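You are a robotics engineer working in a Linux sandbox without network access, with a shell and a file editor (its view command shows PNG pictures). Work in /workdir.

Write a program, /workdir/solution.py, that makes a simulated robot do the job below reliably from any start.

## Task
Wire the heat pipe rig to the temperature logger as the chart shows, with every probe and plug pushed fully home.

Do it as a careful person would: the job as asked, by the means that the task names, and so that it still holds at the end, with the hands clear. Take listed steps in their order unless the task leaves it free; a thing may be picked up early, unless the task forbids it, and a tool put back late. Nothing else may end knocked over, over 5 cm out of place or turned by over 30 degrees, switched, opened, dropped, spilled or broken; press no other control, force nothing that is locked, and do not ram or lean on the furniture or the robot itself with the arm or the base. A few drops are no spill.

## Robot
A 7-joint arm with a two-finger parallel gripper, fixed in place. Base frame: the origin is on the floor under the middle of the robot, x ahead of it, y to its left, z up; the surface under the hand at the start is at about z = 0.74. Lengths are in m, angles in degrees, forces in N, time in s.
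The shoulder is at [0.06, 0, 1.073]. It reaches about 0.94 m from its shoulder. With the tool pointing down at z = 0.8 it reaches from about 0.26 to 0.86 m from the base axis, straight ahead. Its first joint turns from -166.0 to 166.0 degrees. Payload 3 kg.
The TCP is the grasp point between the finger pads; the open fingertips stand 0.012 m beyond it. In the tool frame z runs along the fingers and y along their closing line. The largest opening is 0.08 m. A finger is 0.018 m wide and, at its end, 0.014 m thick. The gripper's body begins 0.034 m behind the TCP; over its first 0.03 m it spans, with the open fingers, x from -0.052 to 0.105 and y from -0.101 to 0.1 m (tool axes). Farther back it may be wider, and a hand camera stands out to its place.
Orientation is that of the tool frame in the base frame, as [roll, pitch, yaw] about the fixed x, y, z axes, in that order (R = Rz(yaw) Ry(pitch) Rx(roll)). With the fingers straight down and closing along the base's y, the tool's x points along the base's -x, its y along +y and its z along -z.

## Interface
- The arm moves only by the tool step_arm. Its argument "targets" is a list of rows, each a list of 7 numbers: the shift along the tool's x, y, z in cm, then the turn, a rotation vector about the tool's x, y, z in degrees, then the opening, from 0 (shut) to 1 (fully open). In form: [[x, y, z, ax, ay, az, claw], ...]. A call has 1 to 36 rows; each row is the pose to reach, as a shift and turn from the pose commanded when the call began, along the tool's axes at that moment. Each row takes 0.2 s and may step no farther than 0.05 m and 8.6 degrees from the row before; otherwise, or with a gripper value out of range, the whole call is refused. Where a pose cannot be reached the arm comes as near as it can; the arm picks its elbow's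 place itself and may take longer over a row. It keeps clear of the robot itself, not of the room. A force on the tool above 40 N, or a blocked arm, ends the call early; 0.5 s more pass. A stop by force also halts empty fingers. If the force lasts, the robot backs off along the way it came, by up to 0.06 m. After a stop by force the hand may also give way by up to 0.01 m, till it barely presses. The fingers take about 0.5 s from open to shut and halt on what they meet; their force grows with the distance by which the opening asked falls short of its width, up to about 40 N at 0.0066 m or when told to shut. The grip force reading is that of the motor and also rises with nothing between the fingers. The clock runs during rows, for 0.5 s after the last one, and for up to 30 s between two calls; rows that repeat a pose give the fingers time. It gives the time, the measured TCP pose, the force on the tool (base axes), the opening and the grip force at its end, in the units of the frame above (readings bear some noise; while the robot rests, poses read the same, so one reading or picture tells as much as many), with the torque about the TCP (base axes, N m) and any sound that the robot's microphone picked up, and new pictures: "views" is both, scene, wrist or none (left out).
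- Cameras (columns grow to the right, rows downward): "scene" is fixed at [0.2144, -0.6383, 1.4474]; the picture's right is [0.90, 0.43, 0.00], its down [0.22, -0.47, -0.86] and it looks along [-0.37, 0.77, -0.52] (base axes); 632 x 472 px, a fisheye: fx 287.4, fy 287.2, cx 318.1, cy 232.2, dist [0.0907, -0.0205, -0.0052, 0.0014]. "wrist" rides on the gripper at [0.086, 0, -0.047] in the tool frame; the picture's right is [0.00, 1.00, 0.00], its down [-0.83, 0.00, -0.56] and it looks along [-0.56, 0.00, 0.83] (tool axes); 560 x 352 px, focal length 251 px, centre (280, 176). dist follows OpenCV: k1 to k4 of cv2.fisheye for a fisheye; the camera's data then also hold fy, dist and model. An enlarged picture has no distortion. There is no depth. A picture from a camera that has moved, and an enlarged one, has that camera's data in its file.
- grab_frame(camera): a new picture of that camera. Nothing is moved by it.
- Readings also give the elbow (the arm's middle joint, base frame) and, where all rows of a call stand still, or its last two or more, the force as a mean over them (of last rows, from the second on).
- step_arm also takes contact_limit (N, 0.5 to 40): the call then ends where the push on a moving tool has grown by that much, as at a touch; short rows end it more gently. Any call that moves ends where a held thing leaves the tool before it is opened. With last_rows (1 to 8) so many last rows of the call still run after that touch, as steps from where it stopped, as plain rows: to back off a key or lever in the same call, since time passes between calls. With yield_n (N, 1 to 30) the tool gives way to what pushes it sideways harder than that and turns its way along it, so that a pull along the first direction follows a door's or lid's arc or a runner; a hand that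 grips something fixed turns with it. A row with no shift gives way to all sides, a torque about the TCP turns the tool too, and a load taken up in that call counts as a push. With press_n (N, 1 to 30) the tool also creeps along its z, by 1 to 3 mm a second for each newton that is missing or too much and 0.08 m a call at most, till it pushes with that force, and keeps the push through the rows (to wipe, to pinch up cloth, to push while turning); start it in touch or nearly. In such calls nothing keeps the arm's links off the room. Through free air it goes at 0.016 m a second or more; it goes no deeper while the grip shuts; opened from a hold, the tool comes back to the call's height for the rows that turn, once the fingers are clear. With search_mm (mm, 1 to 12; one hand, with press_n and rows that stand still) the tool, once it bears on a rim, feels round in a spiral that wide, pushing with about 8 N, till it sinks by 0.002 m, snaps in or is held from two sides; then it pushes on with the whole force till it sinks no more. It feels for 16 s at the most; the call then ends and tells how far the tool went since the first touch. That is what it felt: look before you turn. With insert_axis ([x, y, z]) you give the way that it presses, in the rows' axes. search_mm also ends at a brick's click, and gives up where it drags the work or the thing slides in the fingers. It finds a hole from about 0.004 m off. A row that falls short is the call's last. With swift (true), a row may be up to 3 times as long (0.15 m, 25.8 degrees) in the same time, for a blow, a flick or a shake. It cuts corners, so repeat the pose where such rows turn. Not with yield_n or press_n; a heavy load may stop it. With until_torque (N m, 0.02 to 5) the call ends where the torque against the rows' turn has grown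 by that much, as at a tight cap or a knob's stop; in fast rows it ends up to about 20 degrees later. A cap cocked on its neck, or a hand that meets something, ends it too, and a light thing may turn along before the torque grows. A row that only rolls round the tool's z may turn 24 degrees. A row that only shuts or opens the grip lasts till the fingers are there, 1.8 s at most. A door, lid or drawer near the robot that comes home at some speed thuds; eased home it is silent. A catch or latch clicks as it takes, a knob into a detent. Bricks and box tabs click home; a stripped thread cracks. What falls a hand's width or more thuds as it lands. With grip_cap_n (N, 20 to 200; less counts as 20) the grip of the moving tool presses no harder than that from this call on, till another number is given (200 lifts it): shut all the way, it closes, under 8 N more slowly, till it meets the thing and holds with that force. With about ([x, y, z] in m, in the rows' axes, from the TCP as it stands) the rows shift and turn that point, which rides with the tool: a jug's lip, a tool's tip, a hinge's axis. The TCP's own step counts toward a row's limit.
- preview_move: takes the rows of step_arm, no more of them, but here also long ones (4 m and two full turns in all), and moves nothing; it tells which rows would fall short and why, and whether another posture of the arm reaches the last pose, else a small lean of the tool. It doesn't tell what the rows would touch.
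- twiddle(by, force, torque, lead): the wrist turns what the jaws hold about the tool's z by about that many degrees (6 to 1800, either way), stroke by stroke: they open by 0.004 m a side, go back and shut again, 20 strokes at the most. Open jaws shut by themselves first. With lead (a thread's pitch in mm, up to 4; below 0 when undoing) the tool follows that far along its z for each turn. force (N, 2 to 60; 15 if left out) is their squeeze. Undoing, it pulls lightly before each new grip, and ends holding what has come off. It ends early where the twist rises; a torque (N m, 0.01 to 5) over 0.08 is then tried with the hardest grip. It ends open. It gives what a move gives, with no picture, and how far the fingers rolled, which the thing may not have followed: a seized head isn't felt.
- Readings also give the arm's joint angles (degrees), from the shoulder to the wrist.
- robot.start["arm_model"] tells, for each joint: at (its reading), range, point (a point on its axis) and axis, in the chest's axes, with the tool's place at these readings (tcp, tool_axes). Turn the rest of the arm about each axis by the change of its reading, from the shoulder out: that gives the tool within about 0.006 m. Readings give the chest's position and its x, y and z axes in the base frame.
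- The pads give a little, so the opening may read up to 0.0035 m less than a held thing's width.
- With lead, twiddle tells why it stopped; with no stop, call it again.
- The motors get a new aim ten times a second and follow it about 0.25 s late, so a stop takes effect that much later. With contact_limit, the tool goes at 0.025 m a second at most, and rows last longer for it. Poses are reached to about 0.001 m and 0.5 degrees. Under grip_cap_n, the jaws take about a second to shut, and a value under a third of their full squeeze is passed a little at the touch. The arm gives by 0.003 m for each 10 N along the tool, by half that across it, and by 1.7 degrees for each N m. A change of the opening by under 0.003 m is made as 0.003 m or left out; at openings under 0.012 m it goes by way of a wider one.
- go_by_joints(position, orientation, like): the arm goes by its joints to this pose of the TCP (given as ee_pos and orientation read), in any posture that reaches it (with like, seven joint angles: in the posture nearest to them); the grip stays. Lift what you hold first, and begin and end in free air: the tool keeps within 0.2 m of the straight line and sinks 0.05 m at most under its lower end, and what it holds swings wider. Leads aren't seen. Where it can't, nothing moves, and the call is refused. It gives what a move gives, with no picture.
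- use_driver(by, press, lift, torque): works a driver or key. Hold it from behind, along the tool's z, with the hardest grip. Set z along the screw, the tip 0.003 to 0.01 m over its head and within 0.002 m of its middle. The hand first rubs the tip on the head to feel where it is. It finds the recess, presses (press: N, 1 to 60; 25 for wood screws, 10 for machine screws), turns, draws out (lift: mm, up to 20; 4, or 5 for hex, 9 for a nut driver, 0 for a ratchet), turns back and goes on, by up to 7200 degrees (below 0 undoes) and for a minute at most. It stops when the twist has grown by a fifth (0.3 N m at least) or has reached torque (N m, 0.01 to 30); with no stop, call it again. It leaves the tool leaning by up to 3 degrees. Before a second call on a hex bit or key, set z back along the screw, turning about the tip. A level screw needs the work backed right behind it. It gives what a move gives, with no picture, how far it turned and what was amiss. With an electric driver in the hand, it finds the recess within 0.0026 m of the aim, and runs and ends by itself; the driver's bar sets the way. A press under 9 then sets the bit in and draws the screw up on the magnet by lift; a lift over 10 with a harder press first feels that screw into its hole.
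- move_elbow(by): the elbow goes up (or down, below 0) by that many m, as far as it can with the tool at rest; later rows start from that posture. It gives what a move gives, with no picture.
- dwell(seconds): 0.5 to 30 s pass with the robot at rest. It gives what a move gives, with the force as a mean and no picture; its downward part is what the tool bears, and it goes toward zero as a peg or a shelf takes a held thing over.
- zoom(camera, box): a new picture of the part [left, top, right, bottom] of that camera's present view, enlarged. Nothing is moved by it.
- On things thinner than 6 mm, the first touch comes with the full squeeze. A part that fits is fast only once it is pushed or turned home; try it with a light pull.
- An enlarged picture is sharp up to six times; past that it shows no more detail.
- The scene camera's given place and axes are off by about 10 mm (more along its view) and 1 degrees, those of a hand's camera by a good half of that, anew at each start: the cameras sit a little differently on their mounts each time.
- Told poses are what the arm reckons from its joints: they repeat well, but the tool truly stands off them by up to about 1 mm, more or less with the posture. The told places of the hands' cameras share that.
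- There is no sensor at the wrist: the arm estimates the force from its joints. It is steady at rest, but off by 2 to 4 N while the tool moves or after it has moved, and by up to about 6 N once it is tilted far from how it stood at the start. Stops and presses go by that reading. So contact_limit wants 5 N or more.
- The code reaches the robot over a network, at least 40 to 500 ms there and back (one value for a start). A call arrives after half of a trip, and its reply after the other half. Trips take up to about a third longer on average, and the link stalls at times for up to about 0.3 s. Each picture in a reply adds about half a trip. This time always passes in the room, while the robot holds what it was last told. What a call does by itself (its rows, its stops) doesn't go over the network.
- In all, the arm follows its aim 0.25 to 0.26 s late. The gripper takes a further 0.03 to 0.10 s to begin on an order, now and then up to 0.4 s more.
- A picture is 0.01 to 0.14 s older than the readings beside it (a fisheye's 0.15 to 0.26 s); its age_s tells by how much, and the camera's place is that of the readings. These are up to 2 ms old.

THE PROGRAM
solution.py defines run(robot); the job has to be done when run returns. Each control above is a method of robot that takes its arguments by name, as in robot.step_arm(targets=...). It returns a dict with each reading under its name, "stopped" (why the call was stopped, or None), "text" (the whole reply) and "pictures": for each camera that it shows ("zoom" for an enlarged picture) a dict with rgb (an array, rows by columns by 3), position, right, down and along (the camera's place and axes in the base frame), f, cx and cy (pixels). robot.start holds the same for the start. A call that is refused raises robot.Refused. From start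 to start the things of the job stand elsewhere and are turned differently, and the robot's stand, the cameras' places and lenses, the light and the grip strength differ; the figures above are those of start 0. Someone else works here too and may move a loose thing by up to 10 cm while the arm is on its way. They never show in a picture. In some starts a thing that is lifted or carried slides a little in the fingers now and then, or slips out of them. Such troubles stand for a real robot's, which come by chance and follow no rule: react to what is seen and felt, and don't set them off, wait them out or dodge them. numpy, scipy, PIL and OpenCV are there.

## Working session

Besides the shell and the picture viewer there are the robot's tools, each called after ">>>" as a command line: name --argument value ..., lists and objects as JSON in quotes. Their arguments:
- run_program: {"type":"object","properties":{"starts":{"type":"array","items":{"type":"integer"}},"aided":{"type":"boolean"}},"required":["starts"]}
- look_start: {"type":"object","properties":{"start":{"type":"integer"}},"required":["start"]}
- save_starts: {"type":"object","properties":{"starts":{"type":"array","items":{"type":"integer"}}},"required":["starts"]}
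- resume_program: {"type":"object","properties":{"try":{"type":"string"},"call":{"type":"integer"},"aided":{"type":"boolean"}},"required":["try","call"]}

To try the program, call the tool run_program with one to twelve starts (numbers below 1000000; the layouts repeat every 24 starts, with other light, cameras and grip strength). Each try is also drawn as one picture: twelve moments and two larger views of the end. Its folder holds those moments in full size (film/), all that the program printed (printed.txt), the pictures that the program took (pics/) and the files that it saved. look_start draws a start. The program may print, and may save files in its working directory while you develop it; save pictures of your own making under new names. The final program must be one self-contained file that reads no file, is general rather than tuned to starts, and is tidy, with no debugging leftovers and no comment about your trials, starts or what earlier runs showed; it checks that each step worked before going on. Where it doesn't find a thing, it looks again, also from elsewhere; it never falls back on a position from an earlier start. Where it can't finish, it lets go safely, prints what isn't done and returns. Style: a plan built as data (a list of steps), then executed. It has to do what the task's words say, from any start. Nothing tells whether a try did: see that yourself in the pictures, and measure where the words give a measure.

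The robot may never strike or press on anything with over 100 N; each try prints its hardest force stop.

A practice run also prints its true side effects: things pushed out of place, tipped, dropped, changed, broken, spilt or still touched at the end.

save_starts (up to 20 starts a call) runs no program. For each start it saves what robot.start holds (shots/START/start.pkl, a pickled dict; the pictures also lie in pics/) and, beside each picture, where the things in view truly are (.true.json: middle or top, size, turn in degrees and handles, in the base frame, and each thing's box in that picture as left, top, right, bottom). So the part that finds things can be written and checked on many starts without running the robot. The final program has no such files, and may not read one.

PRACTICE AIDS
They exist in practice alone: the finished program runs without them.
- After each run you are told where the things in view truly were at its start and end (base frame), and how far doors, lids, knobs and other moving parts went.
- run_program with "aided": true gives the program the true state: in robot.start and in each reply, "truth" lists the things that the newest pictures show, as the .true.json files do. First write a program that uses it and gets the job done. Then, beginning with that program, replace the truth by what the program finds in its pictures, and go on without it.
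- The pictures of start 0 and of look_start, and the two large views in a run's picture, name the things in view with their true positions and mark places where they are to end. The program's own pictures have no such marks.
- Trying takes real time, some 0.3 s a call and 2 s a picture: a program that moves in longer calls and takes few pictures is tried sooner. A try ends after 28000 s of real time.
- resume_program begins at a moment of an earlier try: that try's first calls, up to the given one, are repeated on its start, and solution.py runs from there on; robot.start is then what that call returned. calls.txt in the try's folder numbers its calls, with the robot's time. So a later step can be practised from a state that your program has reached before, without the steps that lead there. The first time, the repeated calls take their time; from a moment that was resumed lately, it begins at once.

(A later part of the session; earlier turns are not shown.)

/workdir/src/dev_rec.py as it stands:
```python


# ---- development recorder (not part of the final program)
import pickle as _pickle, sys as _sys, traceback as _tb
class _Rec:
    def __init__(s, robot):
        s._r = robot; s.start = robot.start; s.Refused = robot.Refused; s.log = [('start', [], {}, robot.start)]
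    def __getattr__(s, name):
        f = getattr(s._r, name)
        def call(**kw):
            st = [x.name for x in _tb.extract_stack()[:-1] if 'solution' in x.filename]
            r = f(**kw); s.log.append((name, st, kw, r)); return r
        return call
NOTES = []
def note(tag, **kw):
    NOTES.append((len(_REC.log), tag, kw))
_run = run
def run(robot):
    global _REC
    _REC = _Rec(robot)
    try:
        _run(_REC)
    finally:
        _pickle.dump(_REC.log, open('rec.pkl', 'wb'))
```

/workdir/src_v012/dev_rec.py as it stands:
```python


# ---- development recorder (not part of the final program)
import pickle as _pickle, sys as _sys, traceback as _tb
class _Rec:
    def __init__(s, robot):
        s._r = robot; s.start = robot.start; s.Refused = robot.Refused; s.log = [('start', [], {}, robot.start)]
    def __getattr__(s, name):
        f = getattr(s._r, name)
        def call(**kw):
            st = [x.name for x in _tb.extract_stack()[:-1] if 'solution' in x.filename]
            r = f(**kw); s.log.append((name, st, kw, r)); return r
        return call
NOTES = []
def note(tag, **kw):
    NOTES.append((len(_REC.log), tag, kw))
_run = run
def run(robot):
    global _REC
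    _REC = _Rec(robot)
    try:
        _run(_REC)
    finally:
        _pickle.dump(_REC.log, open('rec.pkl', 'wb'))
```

```bash
cd /workdir; ls runs/015_start18 runs/015_start2 | head -20; tail -3 runs/015_start18/calls.txt | cut -c1-200; tail -3 runs/015_start19/calls.txt | cut -c1-200; tail -2 runs/015_start2/calls.txt | cut -c1-200; tail -3 runs/015_start18/printed.txt | cut -c1-200; free -m; cat /sys/fs/cgroup/memory.events 2>/dev/null; cat /sys/fs/cgroup/memory.max /sys/fs/cgroup/memory.peak 2>/dev/null; dmesg 2>/dev/null | tail -5; df -h /workdir | tail -1; head -40 runs/015_start21/printed.txt | cut -c1-170
```

```text
runs/015_start18:
calls.txt
film
film.png
pics
printed.txt
solution.py

runs/015_start2:
calls.txt
film
film.png
pics
printed.txt
solution.py
65 105.5 s zoom
66 106.1 s zoom
67 106.7 s zoom
63 104.8 s zoom
64 105.3 s zoom
65 105.8 s zoom
288 451.9 s zoom
289 452.2 s zoom
The chart reads: HEATER to SUPPLY, A to CH 2, B to CH 1, C to CH 4, D to CH 3
moved red plug 90 0 0.0 [-0.285  0.086] [-0.315  0.183]
moved red plug -90 0 0.0 [0.187 0.079] [0.217 0.184]
               total        used        free      shared  buff/cache   available
Mem:            3984         358        3516          13         337        3626
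Swap:              0           0           0
/dev/vda        252G  4.9G   77G   7% /
The chart reads: HEATER to SUPPLY, A to CH 2, B to CH 1, C to CH 4, D to CH 3
moved red plug 90 0 0.0 [-0.216  0.077] [-0.261  0.16 ]
moved yellow plug -90 0 0.0 [0.322 0.055] [0.322 0.16 ]
moved steel probe 90 0 0.0 [-0.173  0.039] [-0.323  0.16 ]
HEATER miss [ 4.7  1.5 -0.7] 5.0 False -> -0.1 26 True 
SUPPLY miss [1.2 1.4 0.1] 23.0 True -> 1.0 24 True 
   costs [[90, 3, 90, 90], [3, 90, 90, 28], [33, 90, 7, 33]] [87. 25. 26.]
moved steel probe 90 0 0.0 [-0.321  0.113] [-0.336  0.16 ]
   costs [[90, 6, 36, 37], [90, 90, 3, 28], [4, 90, 90, 90]] [ 56.  50. 111.]
A miss [ 3.   1.2 -0.2] 5.0 False -> -0.1 24 False -> -3.2 24 False -> -0.7 21 False -> -3.4 26 False 
Trying again: the steel probe did not go home in A.
   costs [[90, 90, 5, 90], [30, 3, 90, 28], [13, 17, 90, 34]] [110.  50.  21.]
A miss [ 5.2  1.1 -1.8] 5.0 False -> -2.0 21 True 
   costs [[90, 4, 90, 90], [4, 90, 90, 47], [90, 90, 10, 30]] [111.  68.  45.]
CH 2 miss [1.1 1.6 0.3] 23.0 True -> 1.0 27 True 
   costs [[90, 90, 4], [48, 3, 90]] [111.  70.]
B miss [2.9 0.3 0.1] 5.0 False -> -0.7 20 False -> -3.5 23 False -> -0.6 21 False -> -3.5 26 False 
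Trying again: the steel probe did not go home in B.
   costs [[24, 4, 90], [7, 25, 90]] [87. 87.]
B miss [ 4.2  1.  -0.4] 5.0 False -> -0.0 25 False -> -3.5 27 False -> -1.0 20 False -> -3.5 27 False 
Trying again: the steel probe did not go home in B.
   costs [[26, 3, 90], [7, 27, 90]] [92. 92.]
moved steel probe 180 0 0.0 [-0.177  0.16 ] [-0.177  0.16 ]
   costs [[90, 90, 4], [66, 51, 90]] [111.  15.]
B miss [ 5.5  0.8 -4.2] 5.0 False -> -0.6 22 False -> -3.5 25 False -> -2.6 19 False -> -3.8 28 False 
Trying again: the steel probe did not go home in B.
   costs [[46, 4, 90], [90, 90, 90]] [67. 25.]
B miss [ 1.6  1.1 -0.9] 5.0 False -> -0.4 23 False -> -3.3 26 False -> -0.7 21 False -> -3.5 27 False 
Trying again: the steel probe did not go home in B.
   costs [[51, 3, 90], [90, 55, 90]] [64. 25.]
moved steel probe 90 0 0.0 [-0.173  0.166] [-0.203  0.168]
   costs [[53, 4, 90], [90, 89, 90]] [73.  0.]
moved steel probe 0 0 0.05 [-0.193  0.15 ] [-0.283  0.16 ]
   costs [[51, 3, 90], [24, 40, 52]] [90. 28.]
B miss [-3.3  5.8 -2.4] 5.0 False -> -4.0 32 False -> -3.4 5 False -> -4.0 16 False -> -4.5 27 False 
Trying again: the steel probe did not go home in B.
   costs [[52, 3, 90], [45, 47, 49]] [76.  4.]
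Trying again: there is no free place for the steel probe.
   costs [[51, 3, 90], [90, 82, 90]] [64.  0.]
moved steel probe 180 0 0.05 [-0.183  0.158] [-0.198  0.16 ]
```

```bash
cd /workdir && ls && wc -l src/*.py && cat build.sh && free -m && nproc
```

```text
__pycache__
build.sh
devlib.py
dv.py
ed.py
exp1.py
exp2.py
exp3.py
exp4.py
exp5.py
exp6.py
exp7.py
exp8.py
ins.py
lg.py
mkheld.py
mont.py
pics
rect.py
rm.py
runs
shots
slides.py
solution.py
src
src_v012
start0
t1.py
t10.py
t11.py
t12.py
t13.py
t2.py
t3.py
t4.py
t5.py
t6.py
t7.py
t8.py
t9.py
tri.py
v
  390 src/a_base.py
  159 src/b_units.py
   67 src/b_zchart.py
  175 src/c_ends.py
   74 src/d_trace.py
   24 src/dev_rec.py
  209 src/e_grips.py
  435 src/f_job.py
 1533 total
#!/bin/sh
cd /workdir; cat src/[a-y]_*.py $@ src/dev_rec.py > solution.py; python -m py_compile solution.py && wc -l solution.py
               total        used        free      shared  buff/cache   available
Mem:            3984         350        3524          13         337        3633
Swap:              0           0           0
2
```

```bash
cd /workdir && cat src/a_base.py
```

```text
"""Wires the heat pipe rig to the temperature logger as the chart shows.

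Lengths are in metres and angles in degrees. A pose of the hand is (x, y, z, heading, tilt):
the hand camera faces the heading, and the fingers lean toward it by the tilt.
"""
import itertools
from dataclasses import dataclass, field, replace
from typing import Callable

import cv2
import numpy as np
from scipy.optimize import least_squares, linear_sum_assignment
from scipy.spatial.transform import Rotation

UP = np.array([0.0, 0.0, 1.0])
NOMINAL_TABLE = 0.74

# The hand.
SHOULDER = np.array([0.06, 0.0, 1.073])
CAMERA_IN_TOOL = np.array([0.086, 0.0, -0.047])
CAMERA_LEAN = 34.0
FULL_OPENING = 0.08
RIG_TILT = 5.0
LOGGER_TILT = 23.0              # keeps the hand off the logger
MOST_TILT = 33.0                # keeps the camera off the table
HOVER = 0.085                   # over an end, for a close look
CARRY_HEIGHT = 0.085
PUSHES = (0.008, 0.012)         # aims beyond a socket's bottom; the arm's give makes a force of them

# The rig and the logger.
SOCKET_HEIGHT = 0.042
LABEL_HEIGHT = 0.064            # of the logger's coloured labels
LOGGER_PITCH = 0.05
RIG_PITCH = 0.055
PIN_SPACING = 0.011
TABLE_DEPTH = 0.35              # in front of the units

# The leads.
BODY_LENGTH = 0.03
BODY_HEIGHT = 0.016
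ROUNDING = 0.0018               # of the body's edges
BOOT_LENGTH = 0.01
CABLE_LENGTH = 0.475            # from boot to boot
LEAST_SCORE = 0.5               # of a match that counts as an end
NO_CABLE = 90.0                 # the cost of a trace that finds no way
SURE = 15.0                     # the lead in cost that makes a pairing of two ends sure


class Trouble(Exception):
    """A step did not work as it should."""


def direction(heading):
    a = np.radians(heading)
    return np.stack([np.cos(a), np.sin(a), np.zeros_like(a)], -1)


def bearing(vector):
    return float(np.degrees(np.arctan2(vector[1], vector[0])))


def wrap(angle):
    return (angle + 180.0) % 360.0 - 180.0


def ramp(value, low, high):
    return np.clip((value - low) / (high - low), 0.0, 1.0)


def grid(*axes):
    """All combinations of the given values, one to a row."""
    return np.stack(np.meshgrid(*axes, indexing="ij"), -1).reshape(-1, len(axes))


def span(half, step):
    count = int(round(half / step))
    return np.arange(-count, count + 1) * step


def blur(image, sigma):
    return cv2.GaussianBlur(image, (0, 0), sigma)


def sample(image, pixels, outside=0.0):
    """The image's values at an array of (column, row) places."""
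    flat = np.asarray(pixels, np.float32).reshape(-1, 2)
    padded = np.pad(flat, ((0, -len(flat) % 1024), (0, 0))).reshape(-1, 1024, 2)
    values = cv2.remap(image, padded, None, cv2.INTER_LINEAR, borderValue=(outside,) * 4)
    values = values.reshape((-1,) + image.shape[2:])[:len(flat)]
    return values.reshape(pixels.shape[:-1] + image.shape[2:])


def tool_axes(heading, tilt):
    turn = Rotation.from_euler("ZY", [heading, -tilt], degrees=True)
    return turn.as_matrix() @ np.diag([-1.0, 1.0, -1.0])


def pose(position, heading, tilt):
    return np.array([*position, heading, tilt], float)


def raised(goal, height):
    return pose(goal[:3] + height * UP, *goal[3:])


def camera_pose(target, heading, lean, distance):
    """The pose whose camera looks at the target from that far, leaning so much from plumb."""
    tilt = lean - CAMERA_LEAN
    sight = direction(heading) * np.sin(np.radians(lean)) - UP * np.cos(np.radians(lean))
    return pose(target - distance * sight - tool_axes(heading, tilt) @ CAMERA_IN_TOOL, heading, tilt)


def spare_reach(goal):
    """How much farther the arm could stretch at this pose."""
    along = tool_axes(*goal[3:])[:, 2]
    flange = goal[:3] - 0.21 * along - SHOULDER
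    axial = flange @ along
    return 0.719 - np.hypot(axial, np.linalg.norm(flange - axial * along) - 0.088)


def wrist_turn(goal):
    """The hand's heading against the arm's, counted from the middle of the wrist's range."""
    return wrap(goal[3] - bearing(goal[:2] - SHOULDER[:2]) - 45)


def wrist_allows(goal):
    return abs(wrist_turn(goal)) < 145


# ---------------------------------------------------------------- pictures

class View:
    """A white-balanced picture and its pinhole camera."""

    def __init__(self, rgb, position, axes, focal, centre):
        self.rgb, self.position, self.axes = rgb, position, axes
        self.focal, self.centre = focal, np.asarray(centre, float)

    def remounted(self, mount):
        """The view with its camera shifted and turned, along and about its own axes."""
        return View(self.rgb, self.position + self.axes @ mount[:3],
                    self.axes @ Rotation.from_rotvec(mount[3:]).as_matrix(), self.focal, self.centre)

    def project(self, points):
        local = (points - self.position) @ self.axes
        return local[..., :2] / np.maximum(local[..., 2:], 1e-4) * self.focal + self.centre

    def on_level(self, pixels, height):
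        """Where the rays through these pixels meet the level plane at that height."""
        flat = (np.asarray(pixels, float) - self.centre) / self.focal
        rays = flat @ self.axes[:, :2].T + self.axes[:, 2]
        return self.position + rays * (height - self.position[2]) / np.minimum(rays[..., 2:], -1e-3)

    def shows(self, points, margin=1):
        pixels = self.project(points)
        return np.all((pixels >= margin) & (pixels < np.array(self.rgb.shape[1::-1]) - margin - 1), -1)

    def paste(self, piece):
        """Lays in another view from the same place, matching its brightness."""
        def lens(view):
            return np.array([[view.focal, 0, view.centre[0]], [0, view.focal, view.centre[1]], [0, 0, 1]])
        warp = lens(self) @ self.axes.T @ piece.axes @ np.linalg.inv(lens(piece))
        size = self.rgb.shape[1::-1]
        rgb = cv2.warpPerspective(piece.rgb, warp, size, flags=cv2.INTER_CUBIC, borderMode=cv2.BORDER_REPLICATE)
        covered = cv2.warpPerspective(np.ones(piece.rgb.shape[:2], np.uint8), warp, size, flags=cv2.INTER_NEAREST) > 0
        gain = np.median((grey(self.rgb[covered]) + 1) / (grey(rgb[covered]) + 1))
        self.rgb[covered] = np.maximum(rgb[covered] * gain, 0)

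    def scale_at(self, point):
        """Pixels to the metre at that point."""
        return self.focal / ((point - self.position) @ self.axes[:, 2])


def grey(rgb):
    return rgb.mean(-1)


def yellowness(rgb):
    r, g, b = np.moveaxis(rgb, -1, 0)
    return ramp((g - b) / (g + 8), 0.18, 0.42) * ramp(g / (r + 4), 0.5, 0.65) * ramp(r, 25, 45)


def redness(rgb):
    r, g, b = np.moveaxis(rgb, -1, 0)
    return ramp((r - np.maximum(g, b)) / (r + 8), 0.3, 0.6) * ramp(r, 25, 45)


def white_balance(pixels):
    """The gains that make the commonest pale colour among these pixels grey."""
    pixels = pixels.reshape(-1, 3).astype(np.float32)
    pale = pixels[(pixels.min(1) > 0.55 * pixels.max(1)) & (pixels.min(1) > 30) & (pixels.max(1) < 250)]
    if len(pale) < 100:
        return np.ones(3, np.float32)
    return 1 / np.median(pale / pale.mean(1, keepdims=True), 0)


def blobs(mask, least=1):
    """The centres of a mask's patches, the largest first."""
    _, _, stats, centres = cv2.connectedComponentsWithStats(mask.astype(np.uint8))
    areas = stats[1:, cv2.CC_STAT_AREA]
    order = np.argsort(-areas)
    return centres[1:][order[areas[order] >= least]]


class Camera:
    """The hand camera, with what is known of its mount and its colour cast."""

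    def __init__(self, robot):
        self.robot = robot
        self.mount = np.zeros(6)
        self.gains = None

    def learn_colour_cast(self, view, grey_points):
        self.gains = self.last_gains * white_balance(sample(view.rgb, view.project(grey_points)))

    def view(self, picture):
        gains = self.last_gains = white_balance(picture["rgb"]) if self.gains is None else self.gains
        axes = np.stack([picture["right"], picture["down"], picture["along"]], 1)
        centre = (picture["cx"] - 0.5, picture["cy"] - 0.5)
        told = View(picture["rgb"].astype(np.float32) * gains, np.array(picture["position"], float),
                    Rotation.from_matrix(axes).as_matrix(), picture["f"], centre)
        return told.remounted(self.mount)

    def look(self):
        return self.view(self.robot.grab_frame(camera="wrist")["pictures"]["wrist"])

    def zoom(self, box):
        box = [int(round(edge)) for edge in box]
        return self.view(self.robot.zoom(camera="wrist", box=box)["pictures"]["zoom"])

    def panorama(self, rows, times=3):
        """The present view, enlarged piece by piece over these rows of pieces."""
        whole = self.look()
        height, width = whole.rgb.shape[:2]
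        rgb = cv2.resize(whole.rgb, None, fx=times, fy=times, interpolation=cv2.INTER_CUBIC)
        large = View(rgb, whole.position, whole.axes, whole.focal * times, (whole.centre + 0.5) * times - 0.5)
        for row, column in itertools.product(rows, range(times)):
            piece = self.zoom(np.array([column, row, column + 1, row + 1]) * [width, height, width, height] / times)
            large.paste(piece)
        return large

    def look_at(self, arm, points):
        """The most enlarged picture that holds all these points."""
        lens = self.robot.start["pictures"]["wrist"]
        size = np.array(lens["rgb"].shape[1::-1], float)
        local = ((points - arm.position) @ arm.axes - CAMERA_IN_TOOL) @ camera_axes_in_tool()
        local = (local - self.mount[:3]) @ Rotation.from_rotvec(self.mount[3:]).as_matrix()
        pixels = local[:, :2] / np.maximum(local[:, 2:], 1e-3) * lens["f"] + [lens["cx"], lens["cy"]]
        low, high = pixels.min(0), pixels.max(0)
        extent = size * np.clip(np.max((high - low) / size), 1 / 6, 1)
        corner = np.clip((low + high - extent) / 2, 0, size - extent)
        return self.zoom([*corner, *(corner + extent)])


def camera_axes_in_tool():
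    s, c = np.sin(np.radians(CAMERA_LEAN)), np.cos(np.radians(CAMERA_LEAN))
    return np.array([[0, 1, 0], [-c, 0, -s], [-s, 0, c]]).T


# ---------------------------------------------------------------- the arm

class Arm:
    """Moves the hand through poses, keeping track of what it was last told."""

    def __init__(self, robot):
        self.robot = robot
        self.reading = robot.start
        self.heard_snap = False
        self.opening = min(FULL_OPENING, robot.start["grip_width"])
        self.take_reading_as_aim()

    @property
    def position(self):
        return np.array(self.reading["ee_pos"], float)

    @property
    def axes(self):
        return Rotation.from_euler("xyz", self.reading["orientation"], degrees=True).as_matrix()

    @property
    def width(self):
        return self.reading["grip_width"]

    def push_along(self, way):
        return -float(np.dot(self.reading["contact_force"], way))

    def step(self, rows, **options):
        self.reading = self.robot.step_arm(targets=rows, views="none", **options)
        self.heard_snap |= "snap" in str(self.reading.get("heard"))

    def take_reading_as_aim(self):
        self.aim_position, self.aim_axes = self.position, self.axes
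        heading = bearing(self.aim_axes[:, 1]) - 90
        tilt = np.degrees(np.arctan2(self.aim_axes[:, 2] @ direction(heading), -self.aim_axes[2, 2]))
        self.aim = pose(self.position, heading, tilt)

    @staticmethod
    def unwound(goal):
        """The pose with its heading written the way round that the wrist can turn."""
        return pose(goal[:3], bearing(goal[:2] - SHOULDER[:2]) + 45 + wrist_turn(goal), goal[4])

    def go(self, *goals, speed=0.22, opening=None, **options):
        """Goes through the poses on straight lines. Tells whether it got there unstopped."""
        if opening is not None:
            self.opening = opening
        path, last = [], self.unwound(self.aim)
        for goal in map(self.unwound, goals):
            rows = max(np.linalg.norm(goal[:3] - last[:3]) / (0.2 * speed), np.linalg.norm(goal[3:] - last[3:]) / 8)
            path += list(np.linspace(last, goal, int(rows) + 2)[1:])
            last = goal
        path.append(last)
        while path:
            turns = np.abs(np.array(path)[:36, 3] - path[0][3])
            count = len(turns) if turns.max() < 150 else int(np.argmax(turns >= 150))
            if not self.send(path[:count], options):
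                return False
            path = path[count:]
        return True

    def send(self, path, options):
        rows = []
        for step in path:
            shift = (step[:3] - self.aim_position) @ self.aim_axes * 100
            turn = Rotation.from_matrix(self.aim_axes.T @ tool_axes(*step[3:])).as_rotvec(degrees=True)
            rows.append([*shift.tolist(), *turn.tolist(), self.opening / FULL_OPENING])
        self.step(rows, **options)
        self.aim, self.aim_position, self.aim_axes = path[-1], path[-1][:3], tool_axes(*path[-1][3:])
        miss = np.linalg.norm(self.position - self.aim_position)
        twist = np.degrees(Rotation.from_matrix(self.axes.T @ self.aim_axes).magnitude())
        unloaded = np.linalg.norm(self.reading["contact_force"]) < 8
        if self.reading["stopped"] or "out of reach" in self.reading["text"] or unloaded and (miss > 0.0018 or twist > 1.2):
            self.take_reading_as_aim()
        return not self.reading["stopped"] and miss < 0.015

    def shifted(self, shift):
        return pose(self.aim[:3] + shift, *self.aim[3:])

    def at_height(self, z):
        return self.shifted(UP * (z - self.aim[2]))

    def move(self, *goals, **options):
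        if not self.go(*goals, **options):
            raise Trouble(f"the arm was held up ({self.reading['stopped'] or 'out of reach'})")

    def travel(self, goal, clear_height, **options):
        """With empty fingers: rises to the height, crosses over and comes down on the goal."""
        over = pose([*goal[:2], max(goal[2], clear_height)], *goal[3:])
        rise = [self.at_height(clear_height)] if self.aim[2] < clear_height else []
        if not self.go(*rise, over, goal, **options):
            if not self.reading["stopped"]:
                self.unwind(over)
            self.move(over, goal)

    def grip(self, opening):
        self.opening = opening
        self.send([self.aim] * 3, {})

    def press(self, way, **options):
        """Pushes along a direction by force control, from where the hand stands."""
        rows = [[0.0] * 6 + [self.opening / FULL_OPENING]] * 10
        self.step(rows, insert_axis=(way @ self.aim_axes).tolist(), **options)
        self.take_reading_as_aim()

    def raise_elbow(self):
        """Undoes the elbow's sideways drift, with the hand at rest."""
        if abs(self.reading["joint angles"][2]) > 20:
            try:
                self.reading = self.robot.move_elbow(by=0.3)
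            except self.robot.Refused:
                pass

    def unwind(self, goal):
        """Goes through free air to the goal, in a posture with no joint twisted aside."""
        facing = bearing(goal[:2] - SHOULDER[:2])
        _, shoulder, _, elbow, _, _, _ = self.reading["joint angles"]
        shoulder = shoulder if abs(self.reading["joint angles"][2]) < 45 else 0.0
        like = [facing, shoulder, 0.0, elbow, 0.0, 180 - elbow - shoulder - goal[4], facing - self.unwound(goal)[3]]
        orientation = Rotation.from_matrix(tool_axes(*goal[3:])).as_euler("xyz", degrees=True)
        try:
            self.reading = self.robot.go_by_joints(position=goal[:3].tolist(), orientation=orientation.tolist(),
                                                   like=[float(angle) for angle in like])
            self.take_reading_as_aim()
        except self.robot.Refused:
            pass

    def straighten(self):
        """High in free air: leaves a twisted posture."""
        joints = self.reading["joint angles"]
        if abs(joints[2]) > 20 or abs(joints[4]) > 60:
            self.unwind(self.aim)
```

```bash
cd /workdir && sed -n 1,420p src/f_job.py
```

```text
# ---------------------------------------------------------------- the job

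@dataclass(frozen=True)
class Socket:
    label: str
    unit: str
    index: int
    kind: Kind


HEATER, SUPPLY = Socket("HEATER", "rig", 0, RED_PLUG), Socket("SUPPLY", "logger", 0, RED_PLUG)
POINTS = {letter: Socket(letter, "rig", index + 1, PROBE) for index, letter in enumerate("ABCD")}
CHANNELS = {digit: Socket(f"CH {digit}", "logger", int(digit), YELLOW_PLUG) for digit in "1234"}


class Job:
    """The steps of the job, and what the robot has learnt of the bench so far."""

    def __init__(self, robot):
        self.robot, self.arm, self.camera = robot, Arm(robot), Camera(robot)
        self.bench = None
        self.chart = {}         # the logger's socket for each of the rig's
        self.known_leads = []   # where probes and plugs lie that are sure to share a cable

    # Finding and measuring.

    def find_bench(self):
        arm, camera = self.arm, self.camera
        arm.opening = FULL_OPENING
        logger = spot_logger(camera.view(self.robot.start["pictures"]["wrist"]))
        for side, tilt in itertools.product((15, 65, -35, 115, -85), (10, 25)):
            if logger is None:
                arm.travel(pose(0.42 * direction(side) + 1.1 * UP, side, tilt), 1.1)
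                logger = spot_logger(camera.look())
            for lean, distance in ((50, 0.42), (42, 0.36), (55, 0.5)) if logger else ():
                arm.travel(camera_pose(logger.point(-0.17), logger.heading, lean, distance), 1.0)
                view = camera.look()
                logger = spot_logger(view) or logger
                rig = spot_rig(view, logger)
                if rig:
                    self.bench = Bench(rig, logger)
                    table = self.bench.point(*grid(span(0.25, 0.01), 0.1 + span(0.08, 0.01)).T)
                    camera.learn_colour_cast(view, table)
                    arm.straighten()
                    return
            logger = None
        raise Trouble("the rig and the logger were not found")

    def read_chart(self):
        """The chart stands behind the units; its red line joins the only two red sockets."""
        bench = self.bench
        plane = bench.point(span(0.3, 0.0008)[None], -0.15, np.arange(0.38, 0.05, -0.0008)[:, None])
        for along, lean, distance in ((0, 70, 0.52), (0, 64, 0.45), (-0.1, 72, 0.55), (0.1, 72, 0.55)):
            self.arm.travel(camera_pose(bench.point(along - 0.03, -0.17, 0.18), bench.heading, lean, distance), 1.0)
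            corners = bench.point(*grid([along - 0.28, along + 0.22], [-0.1, -0.24], [0.08, 0.34]).T)
            view = self.camera.look_at(self.arm, corners)
            wiring = read_wiring(sample(view.rgb, view.project(plane)))
            if wiring:
                self.chart = {HEATER: SUPPLY} | {POINTS[letter]: CHANNELS[digit] for letter, digit in wiring.items()}
                print("The chart reads:", ", ".join(f"{a.label} to {b.label}" for a, b in self.chart.items()))
                return
        raise Trouble("the chart could not be read")

    def measure_sockets(self):
        """Finds the sockets and the camera's true mount from close views of the holes."""
        units, views = [self.bench.rig, self.bench.logger], []
        rounds = ([(1, 25, 58), (1, -25, 58), (0, 40, 55), (0, 0, 28), (0, -40, 55), (0, 0, 66)],
                  [(0, 20, 45), (0, -20, 45), (1, 0, 45), (1, -15, 65)])
        for viewpoints in rounds:
            self.camera.mount = np.zeros(6)
            for k, turn, lean in viewpoints:
                goal = camera_pose(units[k].middle, units[k].heading + turn, lean, 0.21)
                if spare_reach(goal) > 0.01:
                    self.arm.travel(goal, 0.0)
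                    self.arm.raise_elbow()
                    face = units[k].point(*grid([-0.15, 0.15], [0], [-0.025, 0.04]).T)
                    views.append((self.camera.look_at(self.arm, face), k))
            mount = np.zeros(6)
            for slack in (0.018, 0.008, 0.002):
                sightings = [(view, k, find_holes(view.remounted(mount), units[k], slack)) for view, k in views]
                units, mount, error = adjust(units, sightings)
            counts = [sum(len(found) >= 4 for _, k, found in sightings if k == unit) for unit in (0, 1)]
            if error < 0.0005 and min(counts) >= 2:
                self.bench, self.camera.mount = Bench(*units), mount
                return
        raise Trouble("the sockets could not be measured")

    def survey(self, viewpoint=0):
        """The whole table, seen from high above."""
        bench = self.bench
        spot = bench.point((-0.02, -0.14, 0.1)[viewpoint % 3], 0.08)
        self.arm.travel(camera_pose(spot, bench.heading, 18, 0.56), bench.table + 0.15, opening=FULL_OPENING)
        self.arm.straighten()
        return Scene(bench, Sight(self.camera.panorama(rows=(0, 1)), bench.point(0, 0.15)))

    # Taking and leaving one end.

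    def look_closely(self, end, hold):
        """From over the end: the scene around it, and the end as it shows there."""
        self.arm.travel(hold.hand_pose(end.centre + HOVER * UP, end.heading + hold.skew),
                        self.bench.table + 0.15, opening=FULL_OPENING)
        self.arm.raise_elbow()
        view = self.camera.look_at(self.arm, end.surroundings(0.045))
        scene, lenient = Scene(self.bench, Sight(view, end.centre)), Sight(view, end.centre, least_colour=0.3)
        guesses = [end] + [other for other in scene.of_kind(end.kind)
                           if 0.004 < np.linalg.norm(other.centre - end.centre) < 0.015]
        return scene, max(map(lenient.refit, guesses), key=lambda fit: fit.score)

    def pick_up(self, scene, end, tilt, tried):
        """Takes the end after a last close look at it, and gives the hold."""
        hold = scene.best_hold(end, tilt, tried)
        for _ in range(3):
            planned = hold
            scene, end = self.look_closely(end, planned)
            hold = scene.best_hold(end, tilt, tried)
            if end.score < LEAST_SCORE or hold is None:
                tried.append(planned)
                raise Trouble(f"the {end.kind.name} is not where it was seen")
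            if hold.turn == planned.turn:
                break
        tried.append(hold)
        self.close_on(hold, end)
        if end.kind is YELLOW_PLUG and hold.width == end.kind.width and abs(self.arm.width - BODY_HEIGHT) < 0.002:
            self.topple()
            raise Trouble("the yellow plug stood on its narrow side")
        self.check_grip(hold)
        self.arm.move(self.arm.at_height(self.bench.table + CARRY_HEIGHT), speed=0.1)
        self.check_grip(hold)
        return hold

    def close_on(self, hold, end):
        """Comes down round the end, by feel at the last, and shuts the fingers."""
        arm, goal = self.arm, hold.hand_pose(end.centre, end.heading + hold.skew)
        arm.move(raised(goal, 0.05), raised(goal, 0.022), opening=hold.opening, speed=0.12)
        if not arm.go(goal, contact_limit=12, speed=0.013) and arm.position[2] > goal[2] + 0.003:
            raise Trouble(f"the fingers met something beside the {end.kind.name}")
        arm.grip(0.0)

    def check_grip(self, hold):
        slack = 0.002 if hold.straight else 0.006
        if abs(self.arm.width + 0.0008 - hold.width) > slack:
            raise Trouble(f"the fingers hold {self.arm.width * 1000:.0f} mm instead of {hold.width * 1000:.0f} mm")

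    def topple(self):
        """Lays flat what stands between the fingers, by a sideways push against its top."""
        arm = self.arm
        aside = direction(arm.aim[3] + 90)
        aside *= -np.sign(aside @ direction(self.bench.heading)) or 1
        arm.grip(arm.width + 0.02)
        arm.move(arm.at_height(self.bench.table + 0.032), speed=0.05)
        arm.go(arm.shifted(0.032 * aside), contact_limit=12)

    def lay_down(self, goal):
        arm = self.arm
        arm.move(raised(goal, arm.aim[2] - goal[2]), raised(goal, 0.012), speed=0.12)
        arm.go(raised(goal, 0.001), contact_limit=10, speed=0.013)
        self.let_go()

    def let_go(self):
        self.arm.grip(min(self.arm.width + 0.009, FULL_OPENING))
        self.arm.go(raised(self.arm.aim, 0.06), speed=0.12)

    def put_aside(self):
        """After a mishap: lays down whatever the fingers hold in the open, and rises."""
        arm, bench = self.arm, self.bench
        if arm.opening == 0 and arm.width > 0.003 and arm.position[2] > bench.table + 0.03:
            along, out = bench.local(arm.position)
            goal = pose(bench.point(along, max(out, 0.16), 0.03), *arm.aim[3:])
            arm.go(raised(goal, arm.aim[2] - goal[2]), goal, speed=0.1)
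            arm.go(arm.at_height(bench.table + 0.017), contact_limit=10, speed=0.013)
        if arm.position[2] < bench.table + 0.15:
            self.let_go()

    def drag_out(self, scene, end):
        """Draws an end that the hand can't get at into the open, by its cable."""
        arm, bench = self.arm, self.bench
        for piece in cable_pieces(scene.sight, end, bench.table + 0.003):
            for hold in holds_for(CABLE, RIG_TILT):
                goal = hold.hand_pose(piece.centre, piece.heading)
                if bench.admits(goal) and not scene.on_other_ends(piece, hold.finger_prints(goal), 0.002):
                    arm.travel(raised(goal, HOVER), bench.table + 0.15)
                    self.close_on(hold, piece)
                    along, _ = bench.local(piece.centre)
                    way = bench.point(0.7 * along, 0.2, goal[2] - bench.table) - goal[:3]
                    arm.move(raised(arm.aim, 0.015), speed=0.05)
                    self.lay_down(pose(goal[:3] + way * min(1, 0.09 / np.linalg.norm(way)), *goal[3:]))
                    return
        raise Trouble(f"the {end.kind.name} lies out of the hand's reach")

    # Plugging in.

    def insert(self, hold, socket):
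        """Brings the held end to the socket, feels for the holes and pushes it home."""
        arm, home = self.arm, self.bench.home(socket)
        inward, pin = direction(home.heading), socket.kind.pin

        def standing_off(gap, height=0.0):
            return hold.hand_pose(home.centre - gap * inward + height * UP, home.heading)

        waiting = standing_off(0.07, CARRY_HEIGHT - SOCKET_HEIGHT - hold.lift)
        arm.move(waiting, speed=0.12)
        arm.raise_elbow()
        arm.move(standing_off(pin + 0.025, 0.008), standing_off(pin + 0.006), speed=0.06)
        self.check_grip(hold)
        arm.heard_snap = False
        arm.press(inward, press_n=20, search_mm=5)
        print(socket.label, "miss", np.round((standing_off(0)[:3] - arm.position) @ body_axes(home.state[3:]) * 1000, 1), hold.tilt, arm.heard_snap, end=" ")  # DEBUG
        if arm.heard_snap or self.gap_left(hold, socket) < pin - 0.003:
            self.push(hold, socket)
        if not arm.heard_snap and self.gap_left(hold, socket) < pin - 0.006:
            self.push(self.grip_anew(socket, self.gap_left(hold, socket)), socket)
        print()  # DEBUG
        if not arm.heard_snap:
            if arm.width > 0.003:
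                arm.move(arm.shifted(-0.03 * inward), waiting, speed=0.04)
            raise Trouble(f"the {socket.kind.name} did not go home in {socket.label}")
        self.bench.seated[socket] = home
        self.let_go()

    def gap_left(self, hold, socket):
        home = self.bench.home(socket)
        return float((hold.hand_pose(home.centre, home.heading)[:3] - self.arm.position) @ direction(home.heading))

    def push(self, hold, socket):
        """Pushes the held end straight in, and harder if it has not snapped home."""
        arm, heading = self.arm, self.bench.home(socket).heading
        inward = direction(heading)
        bottom = arm.position + max(self.gap_left(hold, socket), 0) * inward
        for beyond in PUSHES:
            arm.go(pose(bottom + beyond * inward, heading, hold.tilt), speed=0.008)
            print("->", round(self.gap_left(hold, socket) * 1000, 1), round(arm.push_along(inward)), arm.heard_snap, end=" ")  # DEBUG
            if arm.heard_snap:
                break
        arm.go(pose(arm.position, heading, hold.tilt))

    def grip_anew(self, socket, gap):
        """Takes a fresh, square hold on an end that sticks in the socket and stands out so far."""
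        arm, home = self.arm, self.bench.home(socket)
        hold = replace(holds_for(socket.kind, self.bench.tilt_for(socket))[0], play=0.008)
        arm.grip(hold.opening)
        arm.move(hold.hand_pose(home.centre - max(gap, 0) * direction(home.heading), home.heading), speed=0.02)
        arm.grip(0.0)
        return hold

    def handle(self, scene, end, tried, socket=None, pull=0.0):
        """Seats the end in the socket if a straight hold on it is to be had; else moves it into the open."""
        arm, bench = self.arm, self.bench
        tilt = bench.tilt_for(socket) if socket else RIG_TILT if end.kind is PROBE else LOGGER_TILT
        try:
            if scene.best_hold(end, tilt) is None or len(tried) % 5 == 4:
                tried.append(holds_for(end.kind, tilt)[0])
                self.drag_out(scene, end)
                print("dragged", end.kind.name)  # DEBUG
                return
            hold = self.pick_up(scene, end, tilt, tried)
            if socket and hold.straight and not pull:
                self.insert(hold, socket)
            else:
                place = scene.free_place(end, hold, tilt, pull) or scene.free_place(end, hold, tilt)
                if place is None:
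                    raise Trouble(f"there is no free place for the {end.kind.name}")
                print("moved", end.kind.name, hold.turn, hold.skew, pull, np.round(bench.local(end.centre), 3), np.round(bench.local(place[0]), 3))  # DEBUG
                self.lay_down(hold.hand_pose(*place))
            tried.clear()
        except Trouble as trouble:
            print(f"Trying again: {trouble}.")
            self.put_aside()
        for lead in self.known_leads:
            lead[np.linalg.norm(lead - end.centre[:2], axis=1) < 0.002] = arm.position[:2]

    # Whole leads.

    def clear_faces(self):
        """Moves the ends that lie close under the sockets out into the open."""
        bench, tried = self.bench, []
        for _ in range(10):
            scene = self.survey()
            places = {end: bench.local(end.centre) for end in scene.ends if end.score > LEAST_SCORE + 0.08}
            close = [end for end, (along, out) in places.items() if out < 0.09 and abs(along) < 0.36]
            if not close or len(tried) > 4:
                return
            self.handle(scene, max(close, key=lambda end: places[end][1]), tried)

    def yellow_leads(self, scene):
        """(probe, plug, certainty) for the yellow leads that are not yet wired at both ends."""
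        seated = self.bench.seated
        waiting = [seated.get(a) or seated.get(b) for a, b in self.chart.items() if (a in seated) != (b in seated)]
        probes, plugs = ([end for end in scene.ends + waiting if end.kind is kind] for kind in (PROBE, YELLOW_PLUG))
        if not probes or not plugs:
            return []
        cables = cable_map(scene.sight, scene.ends)
        costs = np.array([follow_cable(scene.view, cables, self.bench.table + 0.003, probe, plugs) for probe in probes])
        print("   costs", np.round(costs).astype(int).tolist(), end=" ")  # DEBUG
        for lead in self.known_leads:
            stayed = [np.array([np.linalg.norm(end.centre[:2] - place) < 0.018 for end in ends])
                      for ends, place in zip((probes, plugs), lead)]
            costs -= 25 * np.outer(*stayed)
        unpaired = [[NO_CABLE + 100 * (probe.score - LEAST_SCORE - 0.1)] * len(probes) for probe in probes]
        columns, margins = pair_up(np.c_[costs, unpaired])
        print(np.round(margins))  # DEBUG
        leads = [(probe, plugs[column], margin) for probe, column, margin in zip(probes, columns, margins)
                 if column < len(plugs)]
        self.known_leads = [np.array([probe.centre[:2], plug.centre[:2]]) for probe, plug, margin in leads
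                            if margin > SURE]
        return leads

    def leads_for(self, scene, sockets):
        """(rig end, logger end, certainty) of the leads that could join the two sockets, nearest first."""
        bench = self.bench
        seated = [bench.seated.get(socket) for socket in sockets]
        if sockets[0].kind is PROBE:
            leads = self.yellow_leads(scene)
        else:
            loose = sorted(scene.of_kind(RED_PLUG)[:seated.count(None)], key=lambda end: bench.local(end.centre)[0])
            complete = len(loose) == seated.count(None)
            leads = [(*(end or loose.pop(0) for end in seated), np.inf)] if complete else []
        fitting = [lead for lead in leads
                   if all(end is due if due else end in scene.ends for end, due in zip(lead, seated))]
        return sorted(fitting, key=lambda lead: sum(bench.local(end.centre)[1] for end in lead[:2]))

    def connect(self, rig_socket):
        """Puts one lead between this socket and the one that the chart names for it."""
        sockets, seated = (rig_socket, self.chart[rig_socket]), self.bench.seated
        tried, viewpoint, doubts = [], 0, 0
        for _ in range(18):
            if all(socket in seated for socket in sockets):
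                return
            scene = self.survey(viewpoint)
            leads = self.leads_for(scene, sockets)
            if not leads:
                viewpoint += 1
                continue
            *ends, certainty = leads[len(tried) // 6 % len(leads)]
            side = int(rig_socket in seated)
            partner = holds_for(ends[1].kind, LOGGER_TILT)[0].hand_pose(ends[1].centre, ends[1].heading)
            far = side == 0 and spare_reach(partner) < 0.03
            doubtful = certainty < SURE
            pull = 0.05 if (far or doubtful) and doubts < 4 else 0.0
            doubts += pull > 0
            self.handle(scene, ends[side], tried, sockets[side], pull)
        if not all(socket in seated for socket in sockets):
            raise Trouble(f"{sockets[0].label} is not wired to {sockets[1].label}")

    # The last check.

    def doubtful_ends(self):
        """{socket: gap} for the ends that are not seen to sit fully home."""
        bench, doubtful = self.bench, {}
        for unit in (bench.rig, bench.logger):
            self.arm.travel(camera_pose(unit.point(0, 0.02), unit.heading, 35, 0.28), bench.table + 0.15,
                            opening=FULL_OPENING)
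            for socket, home in bench.seated.items():
                if socket.unit == unit.name:
                    sight = Sight(self.camera.look_at(self.arm, home.surroundings(0.035)), home.centre, 0.3)
                    gaps = np.arange(-0.001, socket.kind.pin, 0.0003)
                    states = home.state - np.c_[gaps[:, None] * direction(home.heading), np.zeros((len(gaps), 3))]
                    scores = sight.score(socket.kind, states)
                    print(f"{socket.label}:{gaps[np.argmax(scores)] * 1000:.1f}/{scores.max():.2f}", end=" ")  # DEBUG
                    if gaps[np.argmax(scores)] > 0.002 or scores.max() < 0.35:
                        doubtful[socket] = gaps[np.argmax(scores)]
        print()  # DEBUG
        return doubtful

    def press_again(self, socket, gap):
        """Feels for the end in the socket and pushes it home. Tells whether it was there."""
        arm, home = self.arm, self.bench.home(socket)
        hold = replace(holds_for(socket.kind, self.bench.tilt_for(socket))[0], play=0.009)
        end = replace(home, state=home.state - np.r_[gap * direction(home.heading), 0, 0, 0])
        arm.travel(raised(hold.hand_pose(end.centre, end.heading), HOVER), self.bench.table + 0.15)
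        try:
            self.close_on(hold, end)
            there = arm.width > hold.width / 2
            if there:
                self.push(hold, socket)
        finally:
            self.let_go()
        return there

    def check_wiring(self):
        """Looks at every end, presses those that seem to stand out, and wires anew what is missing."""
        pressed = set()
        for _ in range(3):
            doubtful = {socket: gap for socket, gap in self.doubtful_ends().items() if socket not in pressed}
            for socket, gap in doubtful.items():
                if self.press_again(socket, gap):
                    pressed.add(socket)
                else:
                    del self.bench.seated[socket]
            if not doubtful and not self.unwired():
                return
            for rig_socket in self.unwired():
                self.connect(rig_socket)

    def unwired(self):
        return [a for a, b in self.chart.items() if a not in self.bench.seated or b not in self.bench.seated]

    def withdraw(self):
        """Leaves the hand empty and high over the table."""
        if self.bench:
            self.put_aside()
            self.arm.travel(pose(self.bench.point(0, 0.2, 0.35), self.bench.heading, 0), self.bench.table + 0.15)


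@dataclass(frozen=True)
class Step:
    what: str
    action: Callable
    arguments: tuple = ()
    vital: bool = False         # whether the later steps depend on it


PLAN = [Step("find the rig and the logger", Job.find_bench, vital=True),
        Step("read the chart", Job.read_chart, vital=True),
        Step("measure the sockets", Job.measure_sockets, vital=True),
        Step("clear the table under the sockets", Job.clear_faces),
        *(Step(f"wire {socket.label}", Job.connect, (socket,)) for socket in (HEATER, *POINTS.values())),
        Step("check the wiring", Job.check_wiring),
        Step("take the hand away", Job.withdraw)]
```

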